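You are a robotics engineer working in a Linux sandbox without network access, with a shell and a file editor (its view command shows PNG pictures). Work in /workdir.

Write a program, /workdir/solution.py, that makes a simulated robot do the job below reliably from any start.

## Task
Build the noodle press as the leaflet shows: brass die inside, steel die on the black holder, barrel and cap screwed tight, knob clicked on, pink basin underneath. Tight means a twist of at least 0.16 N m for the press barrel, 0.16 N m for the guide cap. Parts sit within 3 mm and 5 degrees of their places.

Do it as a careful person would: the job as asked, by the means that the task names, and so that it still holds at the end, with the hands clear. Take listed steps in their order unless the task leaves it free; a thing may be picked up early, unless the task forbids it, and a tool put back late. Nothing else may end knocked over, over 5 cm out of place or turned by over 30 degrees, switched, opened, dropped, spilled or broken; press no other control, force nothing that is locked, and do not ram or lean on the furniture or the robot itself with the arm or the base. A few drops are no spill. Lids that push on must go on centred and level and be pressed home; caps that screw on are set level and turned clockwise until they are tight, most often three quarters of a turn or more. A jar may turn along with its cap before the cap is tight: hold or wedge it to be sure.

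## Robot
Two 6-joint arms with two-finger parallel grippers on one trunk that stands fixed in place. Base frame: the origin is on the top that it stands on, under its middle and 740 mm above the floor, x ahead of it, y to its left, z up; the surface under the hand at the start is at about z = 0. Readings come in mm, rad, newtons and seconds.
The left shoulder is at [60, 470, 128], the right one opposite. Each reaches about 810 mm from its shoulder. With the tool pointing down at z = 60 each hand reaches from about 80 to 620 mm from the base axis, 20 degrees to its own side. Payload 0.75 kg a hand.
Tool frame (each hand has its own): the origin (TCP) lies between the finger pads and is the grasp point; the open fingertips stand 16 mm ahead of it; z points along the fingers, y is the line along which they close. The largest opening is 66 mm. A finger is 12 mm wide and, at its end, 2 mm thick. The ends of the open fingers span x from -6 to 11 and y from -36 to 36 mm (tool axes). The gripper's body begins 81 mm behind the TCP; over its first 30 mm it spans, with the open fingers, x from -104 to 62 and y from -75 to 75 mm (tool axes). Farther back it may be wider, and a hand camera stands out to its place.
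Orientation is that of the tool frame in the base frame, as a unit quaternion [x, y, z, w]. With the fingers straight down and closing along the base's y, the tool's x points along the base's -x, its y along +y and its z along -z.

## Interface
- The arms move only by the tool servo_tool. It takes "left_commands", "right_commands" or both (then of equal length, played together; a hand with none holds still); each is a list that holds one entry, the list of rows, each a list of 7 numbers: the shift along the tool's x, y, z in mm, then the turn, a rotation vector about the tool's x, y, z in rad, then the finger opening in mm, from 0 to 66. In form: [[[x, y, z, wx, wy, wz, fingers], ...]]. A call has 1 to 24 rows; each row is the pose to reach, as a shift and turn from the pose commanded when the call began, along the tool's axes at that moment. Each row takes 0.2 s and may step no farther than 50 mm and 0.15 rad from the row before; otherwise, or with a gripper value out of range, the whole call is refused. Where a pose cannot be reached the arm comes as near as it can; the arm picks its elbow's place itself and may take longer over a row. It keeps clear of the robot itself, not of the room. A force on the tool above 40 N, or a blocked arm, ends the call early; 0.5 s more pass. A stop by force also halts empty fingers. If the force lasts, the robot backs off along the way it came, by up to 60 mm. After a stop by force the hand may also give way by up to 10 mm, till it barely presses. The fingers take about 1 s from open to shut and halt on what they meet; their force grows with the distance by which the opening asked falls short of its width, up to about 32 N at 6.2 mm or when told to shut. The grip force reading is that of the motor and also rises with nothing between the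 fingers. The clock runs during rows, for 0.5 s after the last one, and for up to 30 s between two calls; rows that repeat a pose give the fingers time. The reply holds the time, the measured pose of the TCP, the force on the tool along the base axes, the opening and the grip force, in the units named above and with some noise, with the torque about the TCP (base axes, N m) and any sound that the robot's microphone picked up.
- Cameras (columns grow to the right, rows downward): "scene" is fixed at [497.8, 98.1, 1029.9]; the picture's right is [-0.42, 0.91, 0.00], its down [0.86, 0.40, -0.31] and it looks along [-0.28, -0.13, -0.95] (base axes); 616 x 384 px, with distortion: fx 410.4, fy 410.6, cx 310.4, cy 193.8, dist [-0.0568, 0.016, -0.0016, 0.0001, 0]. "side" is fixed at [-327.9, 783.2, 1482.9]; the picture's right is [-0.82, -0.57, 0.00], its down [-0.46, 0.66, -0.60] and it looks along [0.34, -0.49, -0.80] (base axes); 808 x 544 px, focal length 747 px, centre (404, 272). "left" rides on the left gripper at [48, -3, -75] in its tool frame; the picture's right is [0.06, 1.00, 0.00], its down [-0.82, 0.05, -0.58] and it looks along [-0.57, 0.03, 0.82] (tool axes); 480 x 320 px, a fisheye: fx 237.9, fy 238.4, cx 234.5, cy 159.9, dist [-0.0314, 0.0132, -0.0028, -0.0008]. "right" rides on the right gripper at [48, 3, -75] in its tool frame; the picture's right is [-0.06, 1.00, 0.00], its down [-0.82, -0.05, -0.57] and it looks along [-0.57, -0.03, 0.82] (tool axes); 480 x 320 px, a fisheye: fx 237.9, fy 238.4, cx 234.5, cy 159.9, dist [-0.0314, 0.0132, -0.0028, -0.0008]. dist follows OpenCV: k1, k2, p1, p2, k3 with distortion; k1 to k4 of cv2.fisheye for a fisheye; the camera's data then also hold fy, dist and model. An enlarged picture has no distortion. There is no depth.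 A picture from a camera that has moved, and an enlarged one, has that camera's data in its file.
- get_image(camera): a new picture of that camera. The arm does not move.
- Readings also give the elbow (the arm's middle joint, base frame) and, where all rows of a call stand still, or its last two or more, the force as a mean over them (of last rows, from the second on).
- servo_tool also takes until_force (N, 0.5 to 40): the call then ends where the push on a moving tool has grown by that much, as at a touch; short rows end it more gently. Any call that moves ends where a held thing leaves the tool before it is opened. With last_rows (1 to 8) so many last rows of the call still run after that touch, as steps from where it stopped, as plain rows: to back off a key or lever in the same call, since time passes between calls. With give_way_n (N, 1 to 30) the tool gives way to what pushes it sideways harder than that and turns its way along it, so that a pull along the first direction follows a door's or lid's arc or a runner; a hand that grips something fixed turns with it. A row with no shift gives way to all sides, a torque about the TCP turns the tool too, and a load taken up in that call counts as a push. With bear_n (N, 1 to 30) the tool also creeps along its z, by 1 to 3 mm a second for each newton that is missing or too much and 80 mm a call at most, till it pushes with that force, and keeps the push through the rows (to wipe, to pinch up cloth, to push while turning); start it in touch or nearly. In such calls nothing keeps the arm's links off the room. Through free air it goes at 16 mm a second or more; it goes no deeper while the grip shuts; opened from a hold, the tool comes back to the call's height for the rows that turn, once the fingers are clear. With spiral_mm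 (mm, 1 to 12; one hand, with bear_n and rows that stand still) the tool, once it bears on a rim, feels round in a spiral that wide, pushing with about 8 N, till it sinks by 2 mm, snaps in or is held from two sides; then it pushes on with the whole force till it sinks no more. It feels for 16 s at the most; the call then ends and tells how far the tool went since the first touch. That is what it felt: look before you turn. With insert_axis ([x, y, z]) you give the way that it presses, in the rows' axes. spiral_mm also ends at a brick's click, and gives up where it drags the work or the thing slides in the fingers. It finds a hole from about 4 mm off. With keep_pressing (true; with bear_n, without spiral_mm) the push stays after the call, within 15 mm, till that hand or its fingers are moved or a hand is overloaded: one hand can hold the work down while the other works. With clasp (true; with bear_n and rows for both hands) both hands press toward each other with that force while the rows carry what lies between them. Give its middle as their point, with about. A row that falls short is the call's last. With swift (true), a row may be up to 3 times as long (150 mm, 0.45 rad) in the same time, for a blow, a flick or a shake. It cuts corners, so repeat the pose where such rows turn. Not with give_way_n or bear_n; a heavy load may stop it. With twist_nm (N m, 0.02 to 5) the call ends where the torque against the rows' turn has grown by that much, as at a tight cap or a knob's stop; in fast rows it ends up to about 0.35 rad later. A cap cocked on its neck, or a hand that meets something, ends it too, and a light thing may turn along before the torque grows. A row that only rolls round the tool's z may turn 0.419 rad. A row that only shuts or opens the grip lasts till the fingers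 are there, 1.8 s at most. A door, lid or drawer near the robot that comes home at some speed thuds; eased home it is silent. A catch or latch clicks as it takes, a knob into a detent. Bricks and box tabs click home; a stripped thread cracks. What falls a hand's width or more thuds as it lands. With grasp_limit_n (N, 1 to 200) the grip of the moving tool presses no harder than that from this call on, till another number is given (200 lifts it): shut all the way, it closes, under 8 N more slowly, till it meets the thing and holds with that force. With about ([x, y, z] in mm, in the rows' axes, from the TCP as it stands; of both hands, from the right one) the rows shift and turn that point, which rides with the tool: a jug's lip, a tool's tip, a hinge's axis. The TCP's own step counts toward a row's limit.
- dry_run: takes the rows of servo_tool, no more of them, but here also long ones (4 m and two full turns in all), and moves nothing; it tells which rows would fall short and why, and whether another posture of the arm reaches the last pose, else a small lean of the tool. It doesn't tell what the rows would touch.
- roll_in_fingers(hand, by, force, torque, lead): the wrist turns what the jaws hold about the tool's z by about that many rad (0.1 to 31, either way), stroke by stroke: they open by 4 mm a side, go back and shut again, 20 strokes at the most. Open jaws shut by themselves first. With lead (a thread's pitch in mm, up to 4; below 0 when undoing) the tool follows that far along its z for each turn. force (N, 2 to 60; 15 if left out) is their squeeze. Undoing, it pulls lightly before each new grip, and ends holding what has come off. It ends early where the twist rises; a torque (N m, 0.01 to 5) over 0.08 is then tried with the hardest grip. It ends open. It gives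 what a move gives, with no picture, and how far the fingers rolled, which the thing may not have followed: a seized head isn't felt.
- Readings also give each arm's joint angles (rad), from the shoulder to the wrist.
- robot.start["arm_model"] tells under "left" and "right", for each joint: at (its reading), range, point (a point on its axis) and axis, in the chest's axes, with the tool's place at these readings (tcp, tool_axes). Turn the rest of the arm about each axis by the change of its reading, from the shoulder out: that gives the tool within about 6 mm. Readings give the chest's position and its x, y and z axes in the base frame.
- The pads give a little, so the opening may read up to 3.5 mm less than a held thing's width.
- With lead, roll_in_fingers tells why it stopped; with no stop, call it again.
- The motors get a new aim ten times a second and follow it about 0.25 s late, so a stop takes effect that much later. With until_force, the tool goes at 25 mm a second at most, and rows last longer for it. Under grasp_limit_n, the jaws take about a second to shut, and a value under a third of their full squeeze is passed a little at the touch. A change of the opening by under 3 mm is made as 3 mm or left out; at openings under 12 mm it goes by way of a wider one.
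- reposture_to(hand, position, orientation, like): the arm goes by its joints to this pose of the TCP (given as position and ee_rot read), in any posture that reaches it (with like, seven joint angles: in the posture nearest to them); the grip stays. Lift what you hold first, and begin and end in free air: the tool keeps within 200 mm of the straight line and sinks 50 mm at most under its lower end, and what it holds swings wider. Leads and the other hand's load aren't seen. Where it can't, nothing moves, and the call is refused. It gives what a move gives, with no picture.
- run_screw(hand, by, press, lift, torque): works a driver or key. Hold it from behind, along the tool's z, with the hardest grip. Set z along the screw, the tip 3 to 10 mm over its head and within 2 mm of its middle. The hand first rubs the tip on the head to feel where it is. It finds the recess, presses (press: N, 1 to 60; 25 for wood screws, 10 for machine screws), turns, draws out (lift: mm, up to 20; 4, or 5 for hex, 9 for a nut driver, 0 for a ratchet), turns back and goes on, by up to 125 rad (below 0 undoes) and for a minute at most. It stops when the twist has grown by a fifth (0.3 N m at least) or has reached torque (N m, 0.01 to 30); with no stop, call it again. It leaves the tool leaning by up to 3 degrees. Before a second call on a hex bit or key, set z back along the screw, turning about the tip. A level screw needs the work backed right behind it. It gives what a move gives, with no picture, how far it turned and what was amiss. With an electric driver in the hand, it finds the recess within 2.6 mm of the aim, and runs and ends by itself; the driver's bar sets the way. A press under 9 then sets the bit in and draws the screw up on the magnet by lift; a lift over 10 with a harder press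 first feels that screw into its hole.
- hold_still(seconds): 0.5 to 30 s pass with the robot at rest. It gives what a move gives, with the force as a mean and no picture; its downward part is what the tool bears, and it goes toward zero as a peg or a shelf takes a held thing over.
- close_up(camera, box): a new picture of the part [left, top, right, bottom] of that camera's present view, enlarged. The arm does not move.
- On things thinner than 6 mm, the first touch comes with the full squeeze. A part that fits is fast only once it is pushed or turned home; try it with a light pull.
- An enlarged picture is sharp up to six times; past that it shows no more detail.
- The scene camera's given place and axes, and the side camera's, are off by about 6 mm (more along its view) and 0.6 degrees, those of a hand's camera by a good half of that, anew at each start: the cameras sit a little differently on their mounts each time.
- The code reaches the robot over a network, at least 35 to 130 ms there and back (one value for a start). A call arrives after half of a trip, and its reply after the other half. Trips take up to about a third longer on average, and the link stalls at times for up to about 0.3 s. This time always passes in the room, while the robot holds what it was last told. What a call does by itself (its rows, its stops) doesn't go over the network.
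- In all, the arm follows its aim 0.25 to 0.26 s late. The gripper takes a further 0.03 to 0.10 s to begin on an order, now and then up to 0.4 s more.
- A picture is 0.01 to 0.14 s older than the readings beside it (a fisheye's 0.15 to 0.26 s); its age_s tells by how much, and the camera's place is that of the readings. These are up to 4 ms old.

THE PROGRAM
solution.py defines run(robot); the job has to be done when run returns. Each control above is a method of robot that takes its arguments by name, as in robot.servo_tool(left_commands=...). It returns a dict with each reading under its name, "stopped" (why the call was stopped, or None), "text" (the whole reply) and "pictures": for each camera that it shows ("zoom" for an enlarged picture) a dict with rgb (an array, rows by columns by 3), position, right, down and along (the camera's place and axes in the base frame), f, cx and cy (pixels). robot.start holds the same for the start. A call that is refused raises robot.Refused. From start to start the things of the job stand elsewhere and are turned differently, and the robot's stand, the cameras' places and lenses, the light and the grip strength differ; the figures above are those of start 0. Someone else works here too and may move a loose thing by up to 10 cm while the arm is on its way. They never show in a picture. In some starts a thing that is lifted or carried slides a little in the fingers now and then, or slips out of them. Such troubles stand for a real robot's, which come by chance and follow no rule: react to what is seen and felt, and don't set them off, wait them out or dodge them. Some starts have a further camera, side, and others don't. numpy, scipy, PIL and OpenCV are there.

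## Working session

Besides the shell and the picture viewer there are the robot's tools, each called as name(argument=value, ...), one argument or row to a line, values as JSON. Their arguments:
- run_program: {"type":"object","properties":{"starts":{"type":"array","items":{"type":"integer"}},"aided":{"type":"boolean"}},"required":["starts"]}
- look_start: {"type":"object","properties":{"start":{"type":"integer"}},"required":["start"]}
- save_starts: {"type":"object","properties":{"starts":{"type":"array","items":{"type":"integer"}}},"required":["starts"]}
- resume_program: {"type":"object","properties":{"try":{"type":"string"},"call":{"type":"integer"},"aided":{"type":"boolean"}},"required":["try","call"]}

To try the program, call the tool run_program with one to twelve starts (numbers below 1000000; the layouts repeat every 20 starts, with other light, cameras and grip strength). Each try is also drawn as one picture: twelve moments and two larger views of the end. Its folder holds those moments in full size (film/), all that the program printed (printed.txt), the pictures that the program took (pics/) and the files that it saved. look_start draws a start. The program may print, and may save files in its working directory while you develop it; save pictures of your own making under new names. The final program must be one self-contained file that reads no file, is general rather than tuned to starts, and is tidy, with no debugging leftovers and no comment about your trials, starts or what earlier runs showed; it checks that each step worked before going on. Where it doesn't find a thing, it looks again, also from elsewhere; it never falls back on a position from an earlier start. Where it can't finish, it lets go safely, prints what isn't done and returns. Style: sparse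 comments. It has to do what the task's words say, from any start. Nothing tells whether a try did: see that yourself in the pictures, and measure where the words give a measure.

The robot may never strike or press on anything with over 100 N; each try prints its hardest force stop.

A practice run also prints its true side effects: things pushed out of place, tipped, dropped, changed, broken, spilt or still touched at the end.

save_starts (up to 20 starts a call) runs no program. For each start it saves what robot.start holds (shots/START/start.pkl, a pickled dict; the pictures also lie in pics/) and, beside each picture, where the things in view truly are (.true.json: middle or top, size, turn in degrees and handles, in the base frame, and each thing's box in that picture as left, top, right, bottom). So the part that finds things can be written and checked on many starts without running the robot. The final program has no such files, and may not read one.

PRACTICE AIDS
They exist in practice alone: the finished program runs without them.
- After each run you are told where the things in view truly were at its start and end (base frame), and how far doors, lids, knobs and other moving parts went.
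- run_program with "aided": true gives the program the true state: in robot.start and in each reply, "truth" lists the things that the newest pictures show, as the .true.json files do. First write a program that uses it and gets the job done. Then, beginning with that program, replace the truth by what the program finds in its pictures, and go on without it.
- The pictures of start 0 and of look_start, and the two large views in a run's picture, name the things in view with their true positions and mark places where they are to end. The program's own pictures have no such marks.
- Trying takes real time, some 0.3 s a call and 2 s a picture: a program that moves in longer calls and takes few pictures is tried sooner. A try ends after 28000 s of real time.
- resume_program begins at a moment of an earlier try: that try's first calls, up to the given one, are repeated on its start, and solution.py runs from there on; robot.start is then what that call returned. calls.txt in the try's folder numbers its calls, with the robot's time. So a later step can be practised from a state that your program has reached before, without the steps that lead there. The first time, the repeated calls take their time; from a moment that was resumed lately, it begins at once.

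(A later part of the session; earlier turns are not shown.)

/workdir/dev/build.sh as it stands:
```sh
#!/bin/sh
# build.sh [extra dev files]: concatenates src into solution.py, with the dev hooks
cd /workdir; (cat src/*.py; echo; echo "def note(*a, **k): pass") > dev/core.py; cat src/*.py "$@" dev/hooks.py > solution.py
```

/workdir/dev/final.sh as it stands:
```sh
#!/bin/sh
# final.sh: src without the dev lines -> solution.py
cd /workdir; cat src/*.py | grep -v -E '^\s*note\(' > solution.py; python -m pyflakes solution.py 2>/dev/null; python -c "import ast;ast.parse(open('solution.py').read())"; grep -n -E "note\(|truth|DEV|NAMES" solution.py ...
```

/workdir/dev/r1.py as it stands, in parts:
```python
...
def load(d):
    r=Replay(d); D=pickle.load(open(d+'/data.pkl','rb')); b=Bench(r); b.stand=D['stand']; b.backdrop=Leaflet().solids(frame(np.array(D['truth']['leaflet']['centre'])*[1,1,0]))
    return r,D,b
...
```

View /workdir/runs/064_start367/film.png

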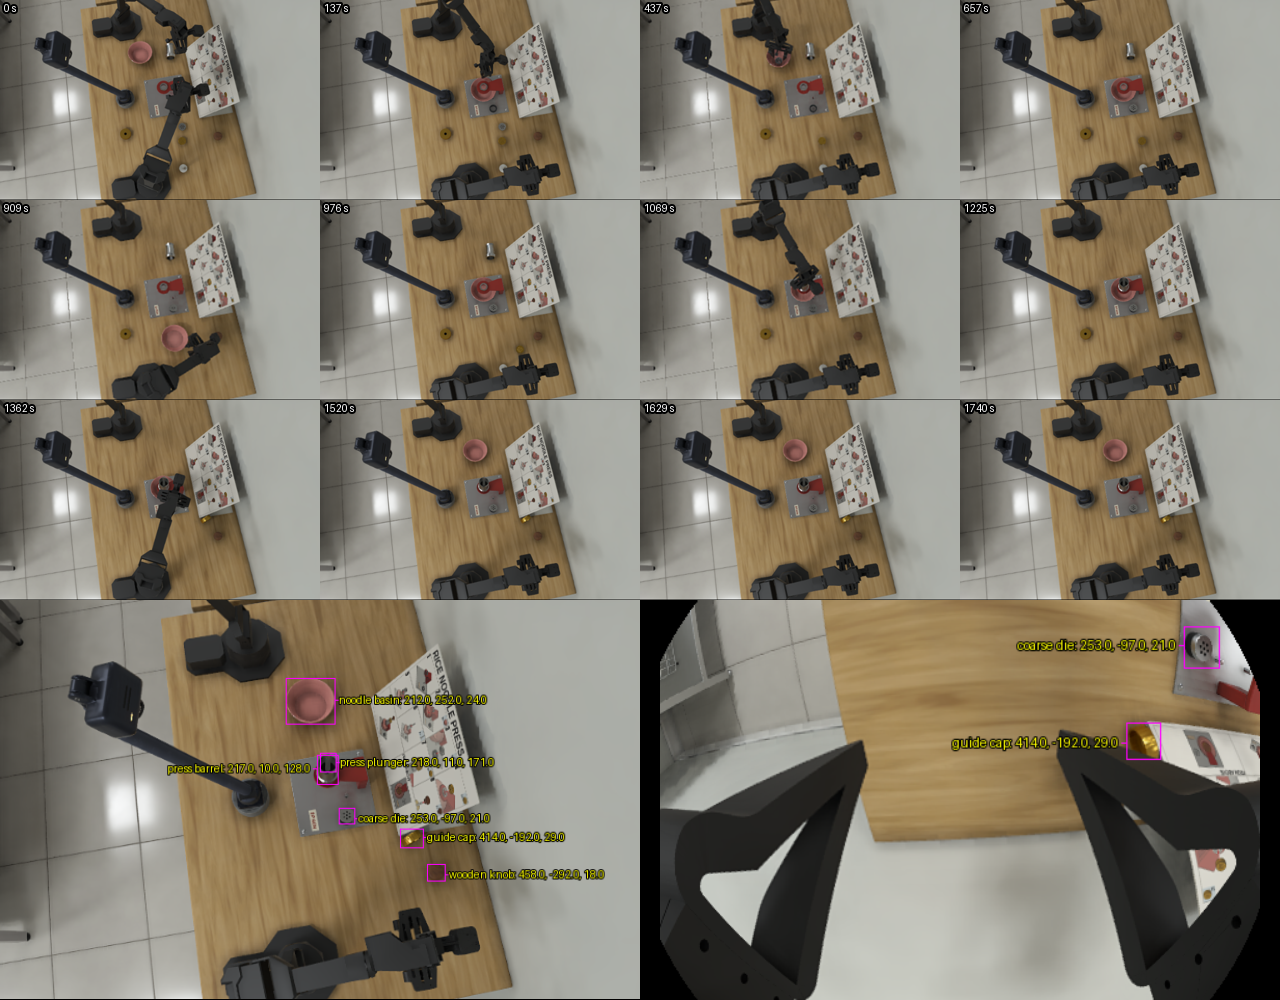

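```bash
cd /workdir; cat dev/lg.sh; awk '$1>=1000 && $1<=1075' runs/064_start367/log.txt | cut -c1-140 | head -70
```

```text
#!/bin/sh
# lg.sh RUN from to : filtered log between call numbers
grep -v -E "recognise|see stand|fingers (left|right)|errors|None stops so far${4:+|$4}" /workdir/runs/$1/log.txt | awk -v a=${2:-0} -v b=${3:-99999} '$1>=a && $1<=b' | sed -e 's/the commanded pose is now the measured one//g; s/(the readings are from after the stop)//' | cut -c1-${W:-170}
1001 TROUBLE spilt cap
1002 TRUTH {'name': 'guide cap', 'centre': [414.0, -192.0, 29.0], 'yaw': 114.0, 'tilt': 90, 'foot_top_z': [0.0, 57.0]}
1007 recognise cap 0 0.00 [ 416.26 -168.11   10.5 ] #919
1007 recognise cap 180 0.00 [ 416.82 -169.81   10.49] #920
1007 recognise cap 90 0.00 [ 420.11 -186.71   28.96] #921
1007 recognise cap 90 0.00 [ 420.11 -186.7    28.98] #922
1008 recognise cap 0 0.04 [ 296.24 -198.76   10.51] #923
1008 recognise cap 180 0.05 [ 298.3  -202.63   10.44] #924
1008 recognise cap 90 0.05 [ 285.34 -206.33   29.  ] #925
1008 recognise cap 90 0.04 [ 283.82 -204.31   28.99] #926
1009 recognise cap 0 0.04 [ 272.32 -277.03   10.52] #927
1009 recognise cap 180 0.05 [ 272.96 -293.92   10.49] #928
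1009 recognise cap 90 0.12 [ 255.04 -285.12   29.  ] #929
1009 recognise cap 90 0.10 [ 255.09 -284.43   29.01] #930
1010 recognise cap 0 0.04 [ -18.43 -178.59   10.43] #931
1010 recognise cap 180 0.06 [ -19.88 -183.02   10.5 ] #932
1010 recognise cap 90 0.08 [ -17.69 -176.64   29.  ] #933
1010 recognise cap 90 0.07 [ -17.99 -177.17   28.99] #934
1011 recognise cap 0 0.03 [ -11.26 -207.04   10.51] #935
1011 recognise cap 180 0.03 [ -11.25 -207.9    10.51] #936
1011 recognise cap 90 0.08 [  -3.46 -200.25   29.01] #937
1011 recognise cap 90 0.08 [  -3.53 -202.19   29.  ] #938
1012 recognise cap 0 0.03 [  13.48 -178.11   10.51] #939
1012 recognise cap 180 0.04 [  13.8  -172.28   10.49] #940
1012 recognise cap 90 0.12 [  -0.39 -168.62   29.01] #941
1012 recognise cap 90 0.10 [   0.66 -168.98   29.  ] #942
1013 recognise cap 0 0.13 [363.03 104.39  10.57] #943
1013 recognise cap 180 0.16 [366.65  75.4   10.37] #944
1013 recognise cap 90 0.19 [374.11 118.52  28.95] #945
1013 recognise cap 90 0.18 [373.69 104.58  28.98] #946
1014 recognise cap 0 0.00 [312.45   3.44  14.53] #947
1014 recognise cap 180 0.00 [308.7    4.05  14.52] #948
1014 recognise cap 90 0.00 [284.07   5.51  33.05] #949
1014 recognise cap 90 0.00 [285.66   2.9   33.  ] #950
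1015 recognise cap 0 0.05 [339.6  289.76  10.57] #951
1015 recognise cap 180 0.06 [339.02 286.11  10.48] #952
1015 recognise cap 90 0.00 [320.39 290.1   29.  ] #953
1015 recognise cap 90 0.04 [340.64 291.39  29.01] #954
1017 recognise cap 0 0.12 [ 439.27 -206.33   10.61] #955
1017 recognise cap 180 0.10 [ 438.78 -207.46   10.72] #956
1017 recognise cap 90 0.00 [ 421.34 -189.41   28.64] #957
1017 recognise cap 90 0.00 [ 421.27 -188.35   28.59] #958
1018 recognise cap 0 0.05 [ 281.96 -161.4    10.45] #959
1018 recognise cap 180 0.03 [ 282.49 -160.72   10.31] #960
1018 recognise cap 90 0.07 [ 269.5  -145.62   28.88] #961
1018 recognise cap 90 0.05 [ 272.89 -143.67   28.78] #962
1019 recognise cap 0 0.03 [ 249.18 -416.55   10.29] #963
1019 recognise cap 180 0.04 [ 254.48 -415.13   10.41] #964
1019 recognise cap 90 0.06 [ 229.54 -392.     29.45] #965
1019 recognise cap 90 0.05 [ 245.46 -396.25   29.17] #966
1020 recognise cap 0 0.07 [ 261.23 -276.82   10.46] #967
1020 recognise cap 180 0.04 [ 258.34 -273.1    10.13] #968
1020 recognise cap 90 0.07 [ 253.41 -273.47   29.2 ] #969
1020 recognise cap 90 0.04 [ 261.17 -275.5    29.1 ] #970
1021 recognise cap 0 0.12 [350.94 118.86  10.27] #971
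1021 recognise cap 180 0.14 [355.19 115.64  10.68] #972
1021 recognise cap 90 0.16 [355.71  95.29  28.95] #973
1021 recognise cap 90 0.18 [356.96  91.62  29.22] #974
1022 recognise cap 0 0.06 [   1.72 -217.71   10.45] #975
1022 recognise cap 180 0.06 [   6.43 -217.7    10.57] #976
1022 recognise cap 90 0.06 [   6.52 -208.96   28.88] #977
1022 recognise cap 90 0.06 [   6.33 -209.53   29.01] #978
1023 recognise cap 0 0.10 [131.63  86.06  14.28] #979
1023 recognise cap 180 0.19 [138.19  85.62  14.53] #980
1023 recognise cap 90 0.11 [136.15 117.56  33.01] #981
1023 recognise cap 90 0.18 [133.74 117.69  32.91] #982
1024 recognise cap 0 0.00 [335.  597.   10.5] #983
1024 recognise cap 180 0.00 [335.  597.   10.5] #984
1024 recognise cap 90 0.00 [335. 597.  29.] #985
1024 recognise cap 90 0.00 [335. 597.  29.] #986
```

```bash
cd /workdir; cat src/c_models.py; grep -E "leaflet|stand " runs/064_start367/log.txt | head -3; python - <<'EOF'
import json,glob
for n in (7,):
    f=glob.glob(f'shots/{n}/pics/*scene*.true.json')+glob.glob(f'shots/{n}/*scene*.true.json')
    d=json.load(open(f[0]))
    d=d if isinstance(d,list) else d.get('things',d)
    for t in d:
        if 'leaflet' in t['name']: print(t)
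EOF
```

```text
# ---------------------------------------------------------------- models

ORIGIN = np.eye(4)
NECK, HOLDER, PITCH = np.array([0, 0, 93.0]), np.array([35, -108, 18.0]), 2.0


class Stand:
    """The origin lies on the table, under the neck. Parts that are screwed tight count as its own."""
    middle = np.array([10, -20, 40.0])

    def __init__(self):
        self.fixed = []

    def edges(self, eye):
        parts = []
        for (x0, x1, y0, y1), tone in (((-99.8, 119.7, -139.6, 84.8), -RED - WARM), ((-65, -45, -130, -70), BRIGHT)):
            for a, b, out in (((x0, y0), (x0, y1), -X), ((x1, y0), (x1, y1), X), ((x0, y0), (x1, y0), -Y), ((x0, y1), (x1, y1), Y)):
                E = line((*a, 4), (*b, 4), out, tone, 8)
                parts.append(E if tone is BRIGHT else E[~facing(E, eye)])
        disc = lathe([(36.7, 84), (36.7, 75.7)], eye, tone=RED, step=3.5)
        neck = ring((0, 0, 93), 20.9, -RED, 40)
        parts += [disc[disc[:, 0] < 24], neck[~facing(neck, eye)],
                  lathe([(20.7, 18), (20.7, 4)], eye, tone=-BRIGHT, centre=HOLDER * [1, 1, 0], step=4)]
        arm = [line((105.2, -33.5, 84), (105.2, 33.5, 84), X, RED)]
        for s in (1, -1):
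            arm += [line((82, 33.5 * s, 84), (30, 22 * s, 84), (-0.2, s, 0), RED, 5),
                    line((82, 33.5 * s, 84), (105, 33.5 * s, 84), s * Y, RED, 5)]
        for part in self.fixed:
            parts.append(part.edges(eye - part.tight * Z)[::2] + np.eye(12)[2] * part.tight)
        return np.vstack(parts + [E[~facing(E, eye)] for E in arm])

    def solids(self, T):
        return [box(T, (-100, -140, 0), (120, 85, 4)), box(T, (79, -34, 0), (105.3, 34, 84)),
                convex(T, [((0, 0, 84), Z), ((0, 0, 75.7), -Z), ((0, 0, 0), -X), ((82, 0, 0), X),
                           ((30, 22, 0), (-0.223, 1, 0)), ((30, -22, 0), (-0.223, -1, 0))]),
                cylinder(T, 36.7, 75.7, 84), cylinder(T, 21, 84, 93), cylinder(T @ frame(HOLDER), 20.8, -14, 0),
                cylinder(T @ frame((42, 47.5, 0)), 4.5, 0, 19), cylinder(T @ frame((42, -47.5, 0)), 4.5, 0, 19),
                *(solid for part in self.fixed for solid in part.solids(T @ frame(part.tight * Z)))]

    def keep_free(self, T):
        """The room in which the basin is brought in."""
        return box(T, (-110, -150, 0), (130, 150, 200))


class Leaflet:
    """The origin lies on the table, under its middle. It faces -x and stands before a wall."""
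    middle = np.array([-60, 0, 50.0])

    def edges(self, eye):
        return np.vstack([line((-94, -210, 1), (-94, 210, 1), -X, -WARM, 10),
                          *(line((-94, 210 * s, 2), (-10, 210 * s, 146), s * Y, -WARM, 6) for s in (1, -1))])

    def solids(self, T, half=214):
        return [convex(T, [((-99, 0, 0), (-265, 0, 152)), ((100, 0, 0), (265, 0, 30)), ((0, 0, 270), Z),
                           ((0, half, 0), Y), ((0, -half, 0), -Y)]),
                convex(frame(T[:3, 3]), [((100, 0, 0), -X)])]


class Fingers:
    """In the tool's frame."""
    middle = np.zeros(3)

    def __init__(self, width):
        self.half = width / 2

    def edges(self, eye):
        lines = (((0, 0, 16), (8, 0, 16), Z), ((-2.05, 0.26, 14), (-23.33, 6.2, -45), -X), ((8.86, 3, 14), (15.7, 17.9, -20), X))
        return np.vstack([line((a + self.half * Y) * [1, s, 1], (b + self.half * Y) * [1, s, 1], out, -BRIGHT, 1.2)
                          for a, b, out in lines for s in (1, -1)])

    def solids(self, T):
        return []

    def shape(self, T):
        return [box(T, (-110, -80, -150), (30, 80, -62)),
                *(convex(T, [((0, 0, 16.5), Z), ((0, 0, -85), -Z), ((-1.7, 0, 16), (-1, 0, 0.36)), ((10, 0, 16), (1, 0, 0.2)),
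                             ((0, s * self.half, 16), (0, -s, -0.08)), ((0, s * (self.half + 2.5), 16), (0, s, 0.46))]) for s in (1, -1))]


def robot_solids():
    return [cylinder(ORIGIN, 48, -5, 115), cylinder(ORIGIN, 24, 0, 1000),
            *(cylinder(frame((60, y, 0)), 100, -5, 165) for y in (470, -470)),
            *(box(frame((60, y, 0)), (-185, -45, -5), (0, 45, 75)) for y in (470, -470))]


def table(P):
    return P[..., 2]
8 see stand 0.95 [207.59   5.16   1.36] [-0.29  0.2  -0.09] #1
10 see stand 0.89 [244.69  -1.35  -5.54] [-2.49 -3.33 -0.37] #2
12 see stand 0.81 [205.16   7.27  -0.64] [-0.45 -0.17  0.38] #3
{'name': 'leaflet', 'centre': [483.0, 33.0, 133.0], 'size': [420.0, 193.0, 265.0], 'yaw': -91.0, 'tilt': 0, 'foot_top_z': [0.0, 265.0], 'box': [244, -5, 445, 130]}
```

```bash
cd /workdir; grep -n "truth(\|DEV\[" src/*.py | cut -c1-60; sh dev/final.sh; cp solution.py solution_clean2.py; awk 'length>140' solution.py | wc -l
```

```text
src/f_job.py:591:                    note("DONE", part.name)
src/f_job.py:595:                note("TROUBLE", trouble); t
2128 solution.py
0
```

run_program(
  starts=[400,401,402,403,404,405,406,407,408,409,410,411],
)

```text
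start 400: the program ran to its end; ended at 653 s after 499 calls; force stops 0; side effects: none; picture: runs/065_start400/film.png
truly, at the start (base frame, mm): noodle basin middle [194.0, 246.0, 24.0], turned -32.0 degrees; fine die middle [108.0, -89.0, 8.0], turned -36.0 degrees; coarse die middle [309.0, -384.0, 8.0], turned 93.0 degrees; press plunger middle [37.0, -164.0, 63.0], turned 88.0 degrees; press barrel middle [363.0, 224.0, 27.0], turned 172.0 degrees; guide cap middle [256.0, -160.0, 11.0], turned 75.0 degrees; wooden knob middle [528.0, -245.0, 18.0], turned 95.0 degrees; leaflet middle [561.0, 34.0, 133.0], turned -95.0 degrees
truly, at the end (base frame, mm): noodle basin middle [318.0, 60.0, 28.0], turned -36.0 degrees; fine die middle [316.0, 59.0, 96.0], turned -110.0 degrees; coarse die middle [353.0, -47.0, 21.0], turned 159.0 degrees; press plunger middle [317.0, 59.0, 166.0], turned 7.0 degrees; press barrel middle [317.0, 60.0, 128.0], turned 49.0 degrees; guide cap middle [317.0, 60.0, 168.0], turned -60.0 degrees; wooden knob middle [317.0, 59.0, 230.0], turned 94.0 degrees
The press is built.

start 401: the program ran to its end; ended at 733 s after 629 calls; force stops 0; side effects: none; picture: runs/065_start401/film.png
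truly, at the start (base frame, mm): noodle basin middle [68.0, 272.0, 24.0], turned -120.0 degrees; fine die middle [98.0, -94.0, 8.0], turned 2.0 degrees; coarse die middle [17.0, -91.0, 8.0], turned 76.0 degrees; press plunger middle [0.0, -189.0, 63.0], turned -154.0 degrees; press barrel middle [255.0, 270.0, 27.0], turned -169.0 degrees; guide cap middle [349.0, -258.0, 11.0], turned -105.0 degrees; wooden knob middle [227.0, -138.0, 18.0], turned 18.0 degrees; leaflet middle [431.0, 60.0, 133.0], turned -90.0 degrees
truly, at the end (base frame, mm): noodle basin middle [168.0, 60.0, 28.0], turned -73.0 degrees; fine die middle [167.0, 60.0, 96.0], turned 50.0 degrees; coarse die middle [203.0, -47.0, 21.0], turned 51.0 degrees; press plunger middle [168.0, 60.0, 166.0], turned -164.0 degrees; press barrel middle [167.0, 60.0, 128.0], turned 43.0 degrees; guide cap middle [167.0, 60.0, 168.0], turned -98.0 degrees; wooden knob middle [168.0, 60.0, 230.0], turned 43.0 degrees
The press is built.

start 402: the program ran to its end; ended at 1341 s after 1048 calls; force stops 0; side effects: none; picture: runs/065_start402/film.png
truly, at the start (base frame, mm): noodle basin middle [166.0, 277.0, 24.0], turned 54.0 degrees; fine die middle [237.0, -256.0, 8.0], turned -46.0 degrees; coarse die middle [195.0, -329.0, 8.0], turned 96.0 degrees; press plunger middle [395.0, -408.0, 63.0], turned -138.0 degrees; press barrel middle [355.0, 160.0, 27.0], turned -172.0 degrees; guide cap middle [361.0, -208.0, 11.0], turned -104.0 degrees; wooden knob middle [186.0, -160.0, 18.0], turned 131.0 degrees; leaflet middle [531.0, 10.0, 133.0], turned -90.0 degrees
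truly, at the end (base frame, mm): noodle basin middle [268.0, 9.0, 28.0], turned 74.0 degrees; fine die middle [267.0, 10.0, 96.0], turned 55.0 degrees; coarse die middle [301.0, -99.0, 21.0], turned 160.0 degrees; press plunger middle [268.0, 10.0, 166.0], turned -38.0 degrees; press barrel middle [267.0, 10.0, 128.0], turned -160.0 degrees; guide cap middle [267.0, 10.0, 168.0], turned 107.0 degrees; wooden knob middle [268.0, 10.0, 230.0], turned 119.0 degrees
Setback: the steel die slipped out of the fingers
Setback: the brass die is not where it should be
Setback: the barrel slipped out of the fingers
Setback: not found: barrel
Setback: not found: barrel
The press is built.

start 403: the program ran to its end; ended at 792 s after 620 calls; force stops 0; side effects: none; picture: runs/065_start403/film.png
truly, at the start (base frame, mm): noodle basin middle [257.0, 274.0, 24.0], turned -112.0 degrees; fine die middle [447.0, -363.0, 8.0], turned -8.0 degrees; coarse die middle [202.0, -220.0, 8.0], turned 125.0 degrees; press plunger middle [529.0, -301.0, 63.0], turned -102.0 degrees; press barrel middle [532.0, 310.0, 27.0], turned 44.0 degrees; guide cap middle [451.0, -181.0, 11.0], turned -101.0 degrees; wooden knob middle [286.0, -318.0, 18.0], turned -149.0 degrees; leaflet middle [613.0, 20.0, 133.0], turned -89.0 degrees
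truly, at the end (base frame, mm): noodle basin middle [367.0, 11.0, 28.0], turned -127.0 degrees; coarse die middle [403.0, -99.0, 21.0], turned 121.0 degrees; press plunger middle [367.0, 10.0, 166.0], turned -60.0 degrees; press barrel middle [367.0, 10.0, 128.0], turned 33.0 degrees; guide cap middle [367.0, 10.0, 168.0], turned 139.0 degrees; wooden knob middle [367.0, 10.0, 230.0], turned -173.0 degrees
The press is built.

start 404: the program ran to its end; ended at 686 s after 538 calls; force stops 0; side effects: none; picture: runs/065_start404/film.png
truly, at the start (base frame, mm): noodle basin middle [314.0, 367.0, 24.0], turned 6.0 degrees; fine die middle [516.0, -264.0, 8.0], turned 95.0 degrees; coarse die middle [365.0, -159.0, 8.0], turned -118.0 degrees; press plunger middle [212.0, -371.0, 63.0], turned 83.0 degrees; press barrel middle [205.0, 166.0, 27.0], turned -1.0 degrees; guide cap middle [368.0, -259.0, 11.0], turned -41.0 degrees; wooden knob middle [146.0, -261.0, 18.0], turned -63.0 degrees; leaflet middle [573.0, -4.0, 133.0], turned -93.0 degrees
truly, at the end (base frame, mm): noodle basin middle [317.0, 9.0, 28.0], turned -27.0 degrees; coarse die middle [352.0, -97.0, 21.0], turned -80.0 degrees; press plunger middle [317.0, 9.0, 166.0], turned 11.0 degrees; press barrel middle [317.0, 10.0, 128.0], turned 26.0 degrees; guide cap middle [317.0, 10.0, 168.0], turned 154.0 degrees; wooden knob middle [317.0, 9.0, 230.0], turned -143.0 degrees
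The press is built.

start 405: the program ran to its end; ended at 1009 s after 739 calls; force stops 0; side effects: none; picture: runs/065_start405/film.png
truly, at the start (base frame, mm): noodle basin middle [1.0, 266.0, 24.0], turned -147.0 degrees; fine die middle [173.0, -392.0, 8.0], turned -178.0 degrees; coarse die middle [107.0, -188.0, 8.0], turned 178.0 degrees; press plunger middle [350.0, -274.0, 63.0], turned -6.0 degrees; press barrel middle [300.0, 342.0, 27.0], turned 145.0 degrees; guide cap middle [217.0, -282.0, 11.0], turned 105.0 degrees; wooden knob middle [126.0, -314.0, 18.0], turned -72.0 degrees; leaflet middle [479.0, 91.0, 133.0], turned -90.0 degrees
truly, at the end (base frame, mm): noodle basin middle [217.0, 10.0, 28.0], turned -79.0 degrees; coarse die middle [253.0, -97.0, 21.0], turned 120.0 degrees; press plunger middle [217.0, 11.0, 166.0], turned 94.0 degrees; press barrel middle [217.0, 10.0, 128.0], turned 49.0 degrees; guide cap middle [217.0, 10.0, 168.0], turned -2.0 degrees; wooden knob middle [217.0, 11.0, 230.0], turned 38.0 degrees
Setback: the brass die slipped out of the fingers
Setback: the brass die is not where it should be
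Setback: the brass die slipped out of the fingers
Setback: the knob is not where it should be
Setback: no way to bring the knob to its place
Setback: no way to bring the knob to its place
Setback: the knob is not where it should be
The press is built.

start 406: the program ran to its end; ended at 732 s after 574 calls; force stops 0; side effects: none; picture: runs/065_start406/film.png
truly, at the start (base frame, mm): noodle basin middle [226.0, 213.0, 24.0], turned 59.0 degrees; fine die middle [570.0, -356.0, 8.0], turned -123.0 degrees; coarse die middle [419.0, -193.0, 8.0], turned 26.0 degrees; press plunger middle [105.0, -122.0, 63.0], turned 72.0 degrees; press barrel middle [424.0, 185.0, 27.0], turned 96.0 degrees; guide cap middle [370.0, -308.0, 11.0], turned 167.0 degrees; wooden knob middle [379.0, -432.0, 18.0], turned -27.0 degrees; leaflet middle [610.0, -42.0, 133.0], turned -87.0 degrees
truly, at the end (base frame, mm): noodle basin middle [367.0, 9.0, 28.0], turned 67.0 degrees; fine die middle [366.0, 11.0, 96.0], turned -100.0 degrees; coarse die middle [402.0, -97.0, 21.0], turned 79.0 degrees; press plunger middle [367.0, 10.0, 166.0], turned -16.0 degrees; press barrel middle [367.0, 10.0, 128.0], turned 39.0 degrees; guide cap middle [367.0, 10.0, 168.0], turned 15.0 degrees; wooden knob middle [367.0, 10.0, 230.0], turned 67.0 degrees
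The press is built.

start 407: the program ran to its end; ended at 639 s after 526 calls; force stops 0; side effects: none; picture: runs/065_start407/film.png
truly, at the start (base frame, mm): noodle basin middle [124.0, 254.0, 24.0], turned -155.0 degrees; fine die middle [266.0, -282.0, 8.0], turned -153.0 degrees; coarse die middle [281.0, -207.0, 8.0], turned -124.0 degrees; press plunger middle [244.0, -424.0, 63.0], turned 75.0 degrees; press barrel middle [297.0, 237.0, 27.0], turned 83.0 degrees; guide cap middle [-27.0, -192.0, 11.0], turned -117.0 degrees; wooden knob middle [458.0, -292.0, 18.0], turned 67.0 degrees; leaflet middle [483.0, 33.0, 133.0], turned -91.0 degrees
truly, at the end (base frame, mm): noodle basin middle [218.0, 11.0, 28.0], turned -139.0 degrees; coarse die middle [253.0, -98.0, 21.0], turned -60.0 degrees; press plunger middle [218.0, 11.0, 166.0], turned 135.0 degrees; press barrel middle [217.0, 10.0, 128.0], turned 8.0 degrees; guide cap middle [217.0, 10.0, 168.0], turned -156.0 degrees; wooden knob middle [218.0, 11.0, 230.0], turned 176.0 degrees
The press is built.

start 408: the program ran to its end; ended at 725 s after 587 calls; force stops 0; side effects: none; picture: runs/065_start408/film.png
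truly, at the start (base frame, mm): noodle basin middle [174.0, 69.0, 24.0], turned 169.0 degrees; fine die middle [236.0, -198.0, 8.0], turned 80.0 degrees; coarse die middle [402.0, -275.0, 8.0], turned -23.0 degrees; press plunger middle [511.0, -259.0, 63.0], turned -11.0 degrees; press barrel middle [387.0, 205.0, 27.0], turned 139.0 degrees; guide cap middle [389.0, -184.0, 11.0], turned 20.0 degrees; wooden knob middle [620.0, -215.0, 18.0], turned 138.0 degrees; leaflet middle [625.0, 109.0, 133.0], turned -88.0 degrees
truly, at the end (base frame, mm): noodle basin middle [367.0, 10.0, 28.0], turned -164.0 degrees; fine die middle [367.0, 10.0, 96.0], turned -23.0 degrees; coarse die middle [403.0, -98.0, 21.0], turned 30.0 degrees; press plunger middle [368.0, 10.0, 166.0], turned 19.0 degrees; press barrel middle [367.0, 10.0, 128.0], turned 51.0 degrees; guide cap middle [367.0, 10.0, 168.0], turned 7.0 degrees; wooden knob middle [368.0, 10.0, 230.0], turned 179.0 degrees
Setback: the brass die is not where it should be
The press is built.

start 409: the program ran to its end; ended at 738 s after 581 calls; force stops 0; side effects: none; picture: runs/065_start409/film.png
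truly, at the start (base frame, mm): noodle basin middle [205.0, 264.0, 24.0], turned -132.0 degrees; fine die middle [314.0, -407.0, 8.0], turned 92.0 degrees; coarse die middle [290.0, -319.0, 8.0], turned 160.0 degrees; press plunger middle [356.0, -263.0, 63.0], turned 83.0 degrees; press barrel middle [390.0, 123.0, 27.0], turned -86.0 degrees; guide cap middle [406.0, -388.0, 11.0], turned -45.0 degrees; wooden knob middle [14.0, -226.0, 18.0], turned -167.0 degrees; leaflet middle [584.0, 1.0, 133.0], turned -90.0 degrees
truly, at the end (base frame, mm): noodle basin middle [317.0, -41.0, 28.0], turned -138.0 degrees; fine die middle [317.0, -40.0, 96.0], turned 150.0 degrees; coarse die middle [353.0, -148.0, 21.0], turned -100.0 degrees; press plunger middle [317.0, -41.0, 166.0], turned 114.0 degrees; press barrel middle [317.0, -40.0, 128.0], turned 32.0 degrees; guide cap middle [317.0, -40.0, 168.0], turned -22.0 degrees; wooden knob middle [317.0, -41.0, 230.0], turned 94.0 degrees
Setback: the barrel is not where it should be
The press is built.

start 410: the program ran to its end; ended at 773 s after 602 calls; force stops 0; side effects: none; picture: runs/065_start410/film.png
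truly, at the start (base frame, mm): noodle basin middle [103.0, 213.0, 24.0], turned -13.0 degrees; fine die middle [254.0, -162.0, 8.0], turned -7.0 degrees; coarse die middle [362.0, -215.0, 8.0], turned -155.0 degrees; press plunger middle [329.0, -297.0, 63.0], turned 49.0 degrees; press barrel middle [302.0, 331.0, 27.0], turned -160.0 degrees; guide cap middle [173.0, -222.0, 11.0], turned 142.0 degrees; wooden knob middle [227.0, -350.0, 18.0], turned 125.0 degrees; leaflet middle [481.0, 60.0, 133.0], turned -90.0 degrees
truly, at the end (base frame, mm): noodle basin middle [218.0, 60.0, 28.0], turned 7.0 degrees; fine die middle [216.0, 60.0, 96.0], turned 60.0 degrees; coarse die middle [252.0, -48.0, 21.0], turned -150.0 degrees; press plunger middle [217.0, 61.0, 166.0], turned 115.0 degrees; press barrel middle [217.0, 60.0, 128.0], turned 50.0 degrees; guide cap middle [217.0, 60.0, 168.0], turned -31.0 degrees; wooden knob middle [217.0, 61.0, 230.0], turned 90.0 degrees
Setback: the plunger slid in the fingers
Setback: the right arm can't reach that far
The press is built.

start 411: the program ran to its end; ended at 704 s after 524 calls; force stops 0; side effects: none; picture: runs/065_start411/film.png
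truly, at the start (base frame, mm): noodle basin middle [125.0, 164.0, 24.0], turned -48.0 degrees; fine die middle [251.0, -144.0, 8.0], turned -72.0 degrees; coarse die middle [77.0, -129.0, 8.0], turned 152.0 degrees; press plunger middle [199.0, -238.0, 63.0], turned 178.0 degrees; press barrel middle [396.0, 190.0, 27.0], turned -49.0 degrees; guide cap middle [492.0, -213.0, 11.0], turned 20.0 degrees; wooden knob middle [287.0, -279.0, 18.0], turned 0.0 degrees; leaflet middle [578.0, 59.0, 133.0], turned -91.0 degrees
truly, at the end (base frame, mm): noodle basin middle [317.0, 60.0, 28.0], turned -22.0 degrees; fine die middle [317.0, 61.0, 96.0], turned -59.0 degrees; coarse die middle [353.0, -47.0, 21.0], turned 70.0 degrees; press plunger middle [317.0, 59.0, 166.0], turned -170.0 degrees; press barrel middle [317.0, 60.0, 128.0], turned 55.0 degrees; guide cap middle [317.0, 60.0, 168.0], turned -9.0 degrees; wooden knob middle [317.0, 59.0, 230.0], turned -80.0 degrees
The press is built.
```

View /workdir/runs/065_start402/film.png

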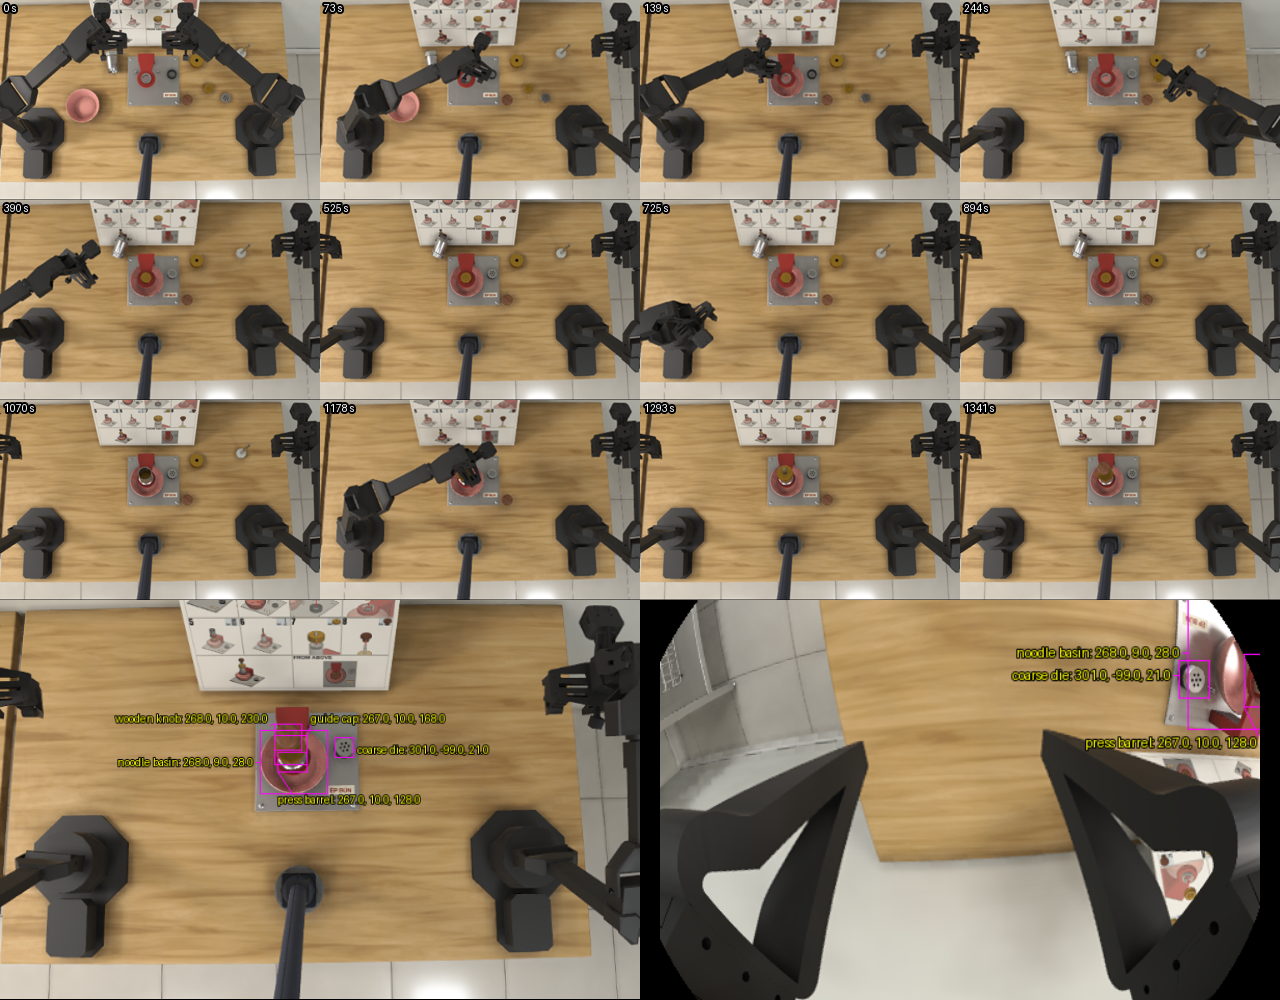

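View /workdir/runs/065_start405/film.png

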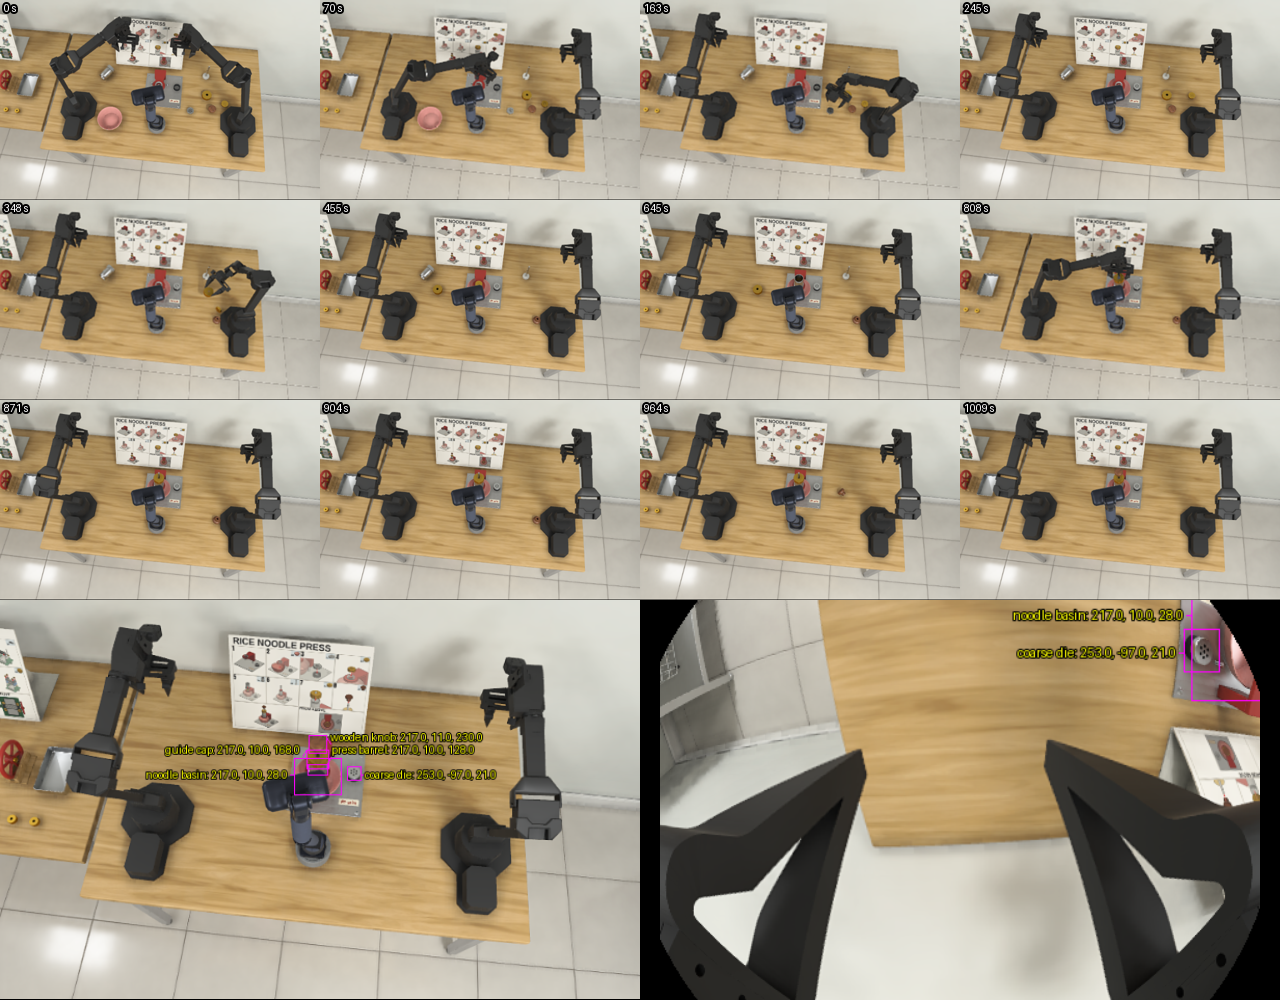

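```bash
cd /workdir; sh dev/build.sh; cat dev/hooks.py | head -70
```

```text
import pickle, time
np.set_printoptions(suppress=True, linewidth=200, precision=2)
NAMES = dict(zip(("basin", "steel die", "brass die", "barrel", "plunger", "cap", "knob"), ("noodle basin", "coarse die", "fine die", "press barrel", "press plunger", "guide cap", "wooden knob")))
DEV = {}
def dev_overlay(view, model, T, others=()):
    E = visible_edges(view, model, T, others); im = view.rgb.copy()
    if len(E):
        sc = view.scale(carry(T, model.middle)); P, uv, n, off, f = seek_edges(view, E, T, max(2, .8 * sc))
        for u, g, ok in zip(uv, off, f): cv2.circle(im, tuple(int(round(x * 8)) for x in u), 8, (0, 255, 0) if ((ok > 0) & (abs(g) < max(.9, .3 * sc))).any() else (0, 80, 255), -1, cv2.LINE_AA, 3)
    return im[::-1, ::-1] if view.tool is not None else im
def note(*a, show=None):
    n = len(DEV["robot"].log) - 1
    if "log" not in DEV: DEV["log"] = open("log.txt", "w"); DEV["k"] = 0
    txt = " ".join(f"{x:.2f}" if isinstance(x, (float, np.floating)) else str(x) for x in a)
    if show is not None:
        v, m, T, o = show
        DEV.setdefault("fits", []).append(dict(n=n, kind=a[0], name=getattr(m, "name", "stand"), pic={k: x for k, x in v.pic.items() if k != "rgb"}, T=v.T, tool=v.tool, width=getattr(v.camera, "width", 0), pose=T, args=a[1:], held=getattr(getattr(v.camera, "held", None), "name", None), fixed=[p.name for p in getattr(m, "fixed", [])]))
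        DEV["k"] += 1; cv2.imwrite(f"o{DEV['k']:04d}.jpg", dev_overlay(*show)[..., ::-1], [1, 80]); txt += f" #{DEV['k']}"
    print(n, txt, file=DEV["log"], flush=True)
def said(r): return " / ".join(l for l in r["text"].split("\n") if not l.startswith(("t:", "left_", "right_", "chest", "left joints", "right joints", "stops so far")))[:300]
def truth(*names):
    for t in DEV["robot"].get_image(camera="scene").get("truth", []):
        if any(n in t["name"] for n in names): note("TRUTH", {k: v for k, v in t.items() if k not in ("size", "box")})
class Recorder:
    def __init__(s, robot):
        s.robot, s.start, s.Refused = robot, robot.start, robot.Refused
        s.log = [("start", {}, s.strip(robot.start))]
    def strip(s, r): return {**r, "pictures": {k: {a: b for a, b in p.items() if a != "rgb"} for k, p in r.get("pictures", {}).items()}}
    def __getattr__(s, name):
        def call(**kw):
            try: r = getattr(s.robot, name)(**kw)
            except s.Refused as e:
                s.log.append((name, kw, str(e))); raise
            s.log.append((name, kw, s.strip(r)))
            if name == "servo_tool" and said(r).strip(" /"): note("  >>", r["stopped"], said(r))
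            return r
        return call
_run = run
def run(robot):
    r = DEV["robot"] = Recorder(robot); t = time.process_time()
    try: _run(r)
    except Exception as e:
        import traceback
        print("CRASH", repr(e)[:300], [f"{f.name}:{f.lineno}" for f in traceback.extract_tb(e.__traceback__)][-5:])
    finally:
        note("END cpu", time.process_time() - t)
        pickle.dump(r.log, open("calls.pkl", "wb")); pickle.dump(DEV.get("fits"), open("fits.pkl", "wb"))
```

run_program(
  starts=[402,405],
  aided=true,
)

```text
start 402: the program ran to its end; ended at 664 s after 530 calls; force stops 0; side effects: none; picture: runs/066_start402/film.png
truly, at the start (base frame, mm): noodle basin middle [166.0, 277.0, 24.0], turned 54.0 degrees; fine die middle [237.0, -256.0, 8.0], turned -46.0 degrees; coarse die middle [195.0, -329.0, 8.0], turned 96.0 degrees; press plunger middle [395.0, -408.0, 63.0], turned -138.0 degrees; press barrel middle [355.0, 160.0, 27.0], turned -172.0 degrees; guide cap middle [361.0, -208.0, 11.0], turned -104.0 degrees; wooden knob middle [186.0, -160.0, 18.0], turned 131.0 degrees; leaflet middle [531.0, 10.0, 133.0], turned -90.0 degrees
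truly, at the end (base frame, mm): noodle basin middle [266.0, 10.0, 28.0], turned 89.0 degrees; fine die middle [267.0, 11.0, 96.0], turned 30.0 degrees; coarse die middle [303.0, -98.0, 21.0], turned 170.0 degrees; press plunger middle [268.0, 11.0, 166.0], turned -38.0 degrees; press barrel middle [267.0, 10.0, 128.0], turned 41.0 degrees; guide cap middle [267.0, 10.0, 168.0], turned 107.0 degrees; wooden knob middle [268.0, 11.0, 230.0], turned 120.0 degrees
74 Setback: the basin is not where it should be
The press is built.

start 405: the program ran to its end; ended at 677 s after 511 calls; force stops 0; side effects: none; picture: runs/066_start405/film.png
truly, at the start (base frame, mm): noodle basin middle [1.0, 266.0, 24.0], turned -147.0 degrees; fine die middle [173.0, -392.0, 8.0], turned -178.0 degrees; coarse die middle [107.0, -188.0, 8.0], turned 178.0 degrees; press plunger middle [350.0, -274.0, 63.0], turned -6.0 degrees; press barrel middle [300.0, 342.0, 27.0], turned 145.0 degrees; guide cap middle [217.0, -282.0, 11.0], turned 105.0 degrees; wooden knob middle [126.0, -314.0, 18.0], turned -72.0 degrees; leaflet middle [479.0, 91.0, 133.0], turned -90.0 degrees
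truly, at the end (base frame, mm): noodle basin middle [217.0, 11.0, 28.0], turned -83.0 degrees; fine die middle [218.0, 10.0, 96.0], turned 140.0 degrees; coarse die middle [252.0, -97.0, 21.0], turned 120.0 degrees; press plunger middle [217.0, 11.0, 166.0], turned 89.0 degrees; press barrel middle [217.0, 10.0, 128.0], turned 49.0 degrees; guide cap middle [217.0, 10.0, 168.0], turned 135.0 degrees; wooden knob middle [217.0, 11.0, 230.0], turned -123.0 degrees
The press is built.
```

```bash
cd /workdir; sed -n '1,4p;330,333p' runs/065_start402/calls.txt | cut -c1-400; find runs/065_start402 -maxdepth 1 | head -12; find runs/065_start402/pics -name "*.png" | wc -l
```

```text
1 0.8 s reposture_to
2 5.3 s servo_tool
3 5.4 s get_image
4 6.2 s reposture_to
330 342.5 s get_image
331 342.6 s close_up
332 349.9 s servo_tool
333 349.9 s get_image
runs/065_start402
runs/065_start402/film
runs/065_start402/calls.txt
runs/065_start402/solution.py
runs/065_start402/printed.txt
runs/065_start402/pics
runs/065_start402/film.png
653
```

```bash
cd /workdir; awk '$2>370 && $2<440 && ($3=="s") && ($4=="get_image"||$4=="close_up")' runs/065_start402/calls.txt | awk '{printf "%s:%s ", $1, substr($4,1,1)}'; echo; find runs/065_start402/pics -name "36*.png" | sort | head -12
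```

```text
341:c 344:g 345:c 347:g 348:c 349:c 350:c 351:c 352:c 355:g 356:c 357:c 358:c 359:c 360:c 361:c 363:g 364:c 365:c 366:c 367:c 368:c 369:c 372:g 373:c 374:c 375:c 376:c 377:c 378:c 380:g 381:c 382:c 383:c 384:c 385:c 388:g 389:c 390:c 391:c 392:c 393:c 
runs/065_start402/pics/361_left.png
runs/065_start402/pics/362_zoom.png
runs/065_start402/pics/365_left.png
runs/065_start402/pics/366_zoom.png
runs/065_start402/pics/369_right.png
```

```bash
cd /workdir; python - <<'EOF'
import glob,cv2,numpy as np,os
fs=sorted(glob.glob('runs/065_start402/pics/*.png'))
calls=[l.split() for l in open('runs/065_start402/calls.txt')]
pc=[c for c in calls if c[3] in('get_image','close_up')]
print(len(fs),len(pc), fs[:6])
sel=[f for f in fs if 335<=int(os.path.basename(f)[:3])<=400]
print([os.path.basename(f) for f in sel][:60])
EOF
```

```text
653 649 ['runs/065_start402/pics/000_left.png', 'runs/065_start402/pics/000_right.png', 'runs/065_start402/pics/000_scene.png', 'runs/065_start402/pics/000_side.png', 'runs/065_start402/pics/004_right.png', 'runs/065_start402/pics/008_left.png']
['335_zoom.png', '338_left.png', '339_zoom.png', '340_zoom.png', '341_zoom.png', '342_zoom.png', '345_scene.png', '346_zoom.png', '347_zoom.png', '348_zoom.png', '349_zoom.png', '350_zoom.png', '351_zoom.png', '352_side.png', '353_zoom.png', '354_zoom.png', '355_zoom.png', '356_zoom.png', '357_zoom.png', '358_zoom.png', '359_zoom.png', '361_left.png', '362_zoom.png', '365_left.png', '366_zoom.png', '369_right.png', '370_zoom.png', '373_right.png', '374_zoom.png', '377_left.png', '378_zoom.png', '380_left.png', '381_zoom.png', '382_zoom.png', '384_zoom.png', '385_zoom.png', '386_zoom.png', '389_right.png', '390_zoom.png', '391_zoom.png', '392_zoom.png', '393_zoom.png', '394_zoom.png', '395_zoom.png',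 '397_right.png', '398_zoom.png', '399_zoom.png', '400_zoom.png']
```

```bash
cd /workdir; python - <<'EOF'
import cv2,numpy as np
n=['338_left','339_zoom','345_scene','346_zoom','347_zoom','353_zoom','361_left','362_zoom','365_left','366_zoom','380_left','381_zoom']
ims=[]
for k in n:
    im=cv2.imread(f'runs/065_start402/pics/{k}.png'); im=cv2.resize(im,(360,270)); cv2.putText(im,k,(4,16),0,.55,(0,255,255),2); ims.append(im)
cv2.imwrite('v/a.png',np.vstack([np.hstack(ims[i:i+4]) for i in range(0,12,4)]))
EOF
```

```text
(no output)
```

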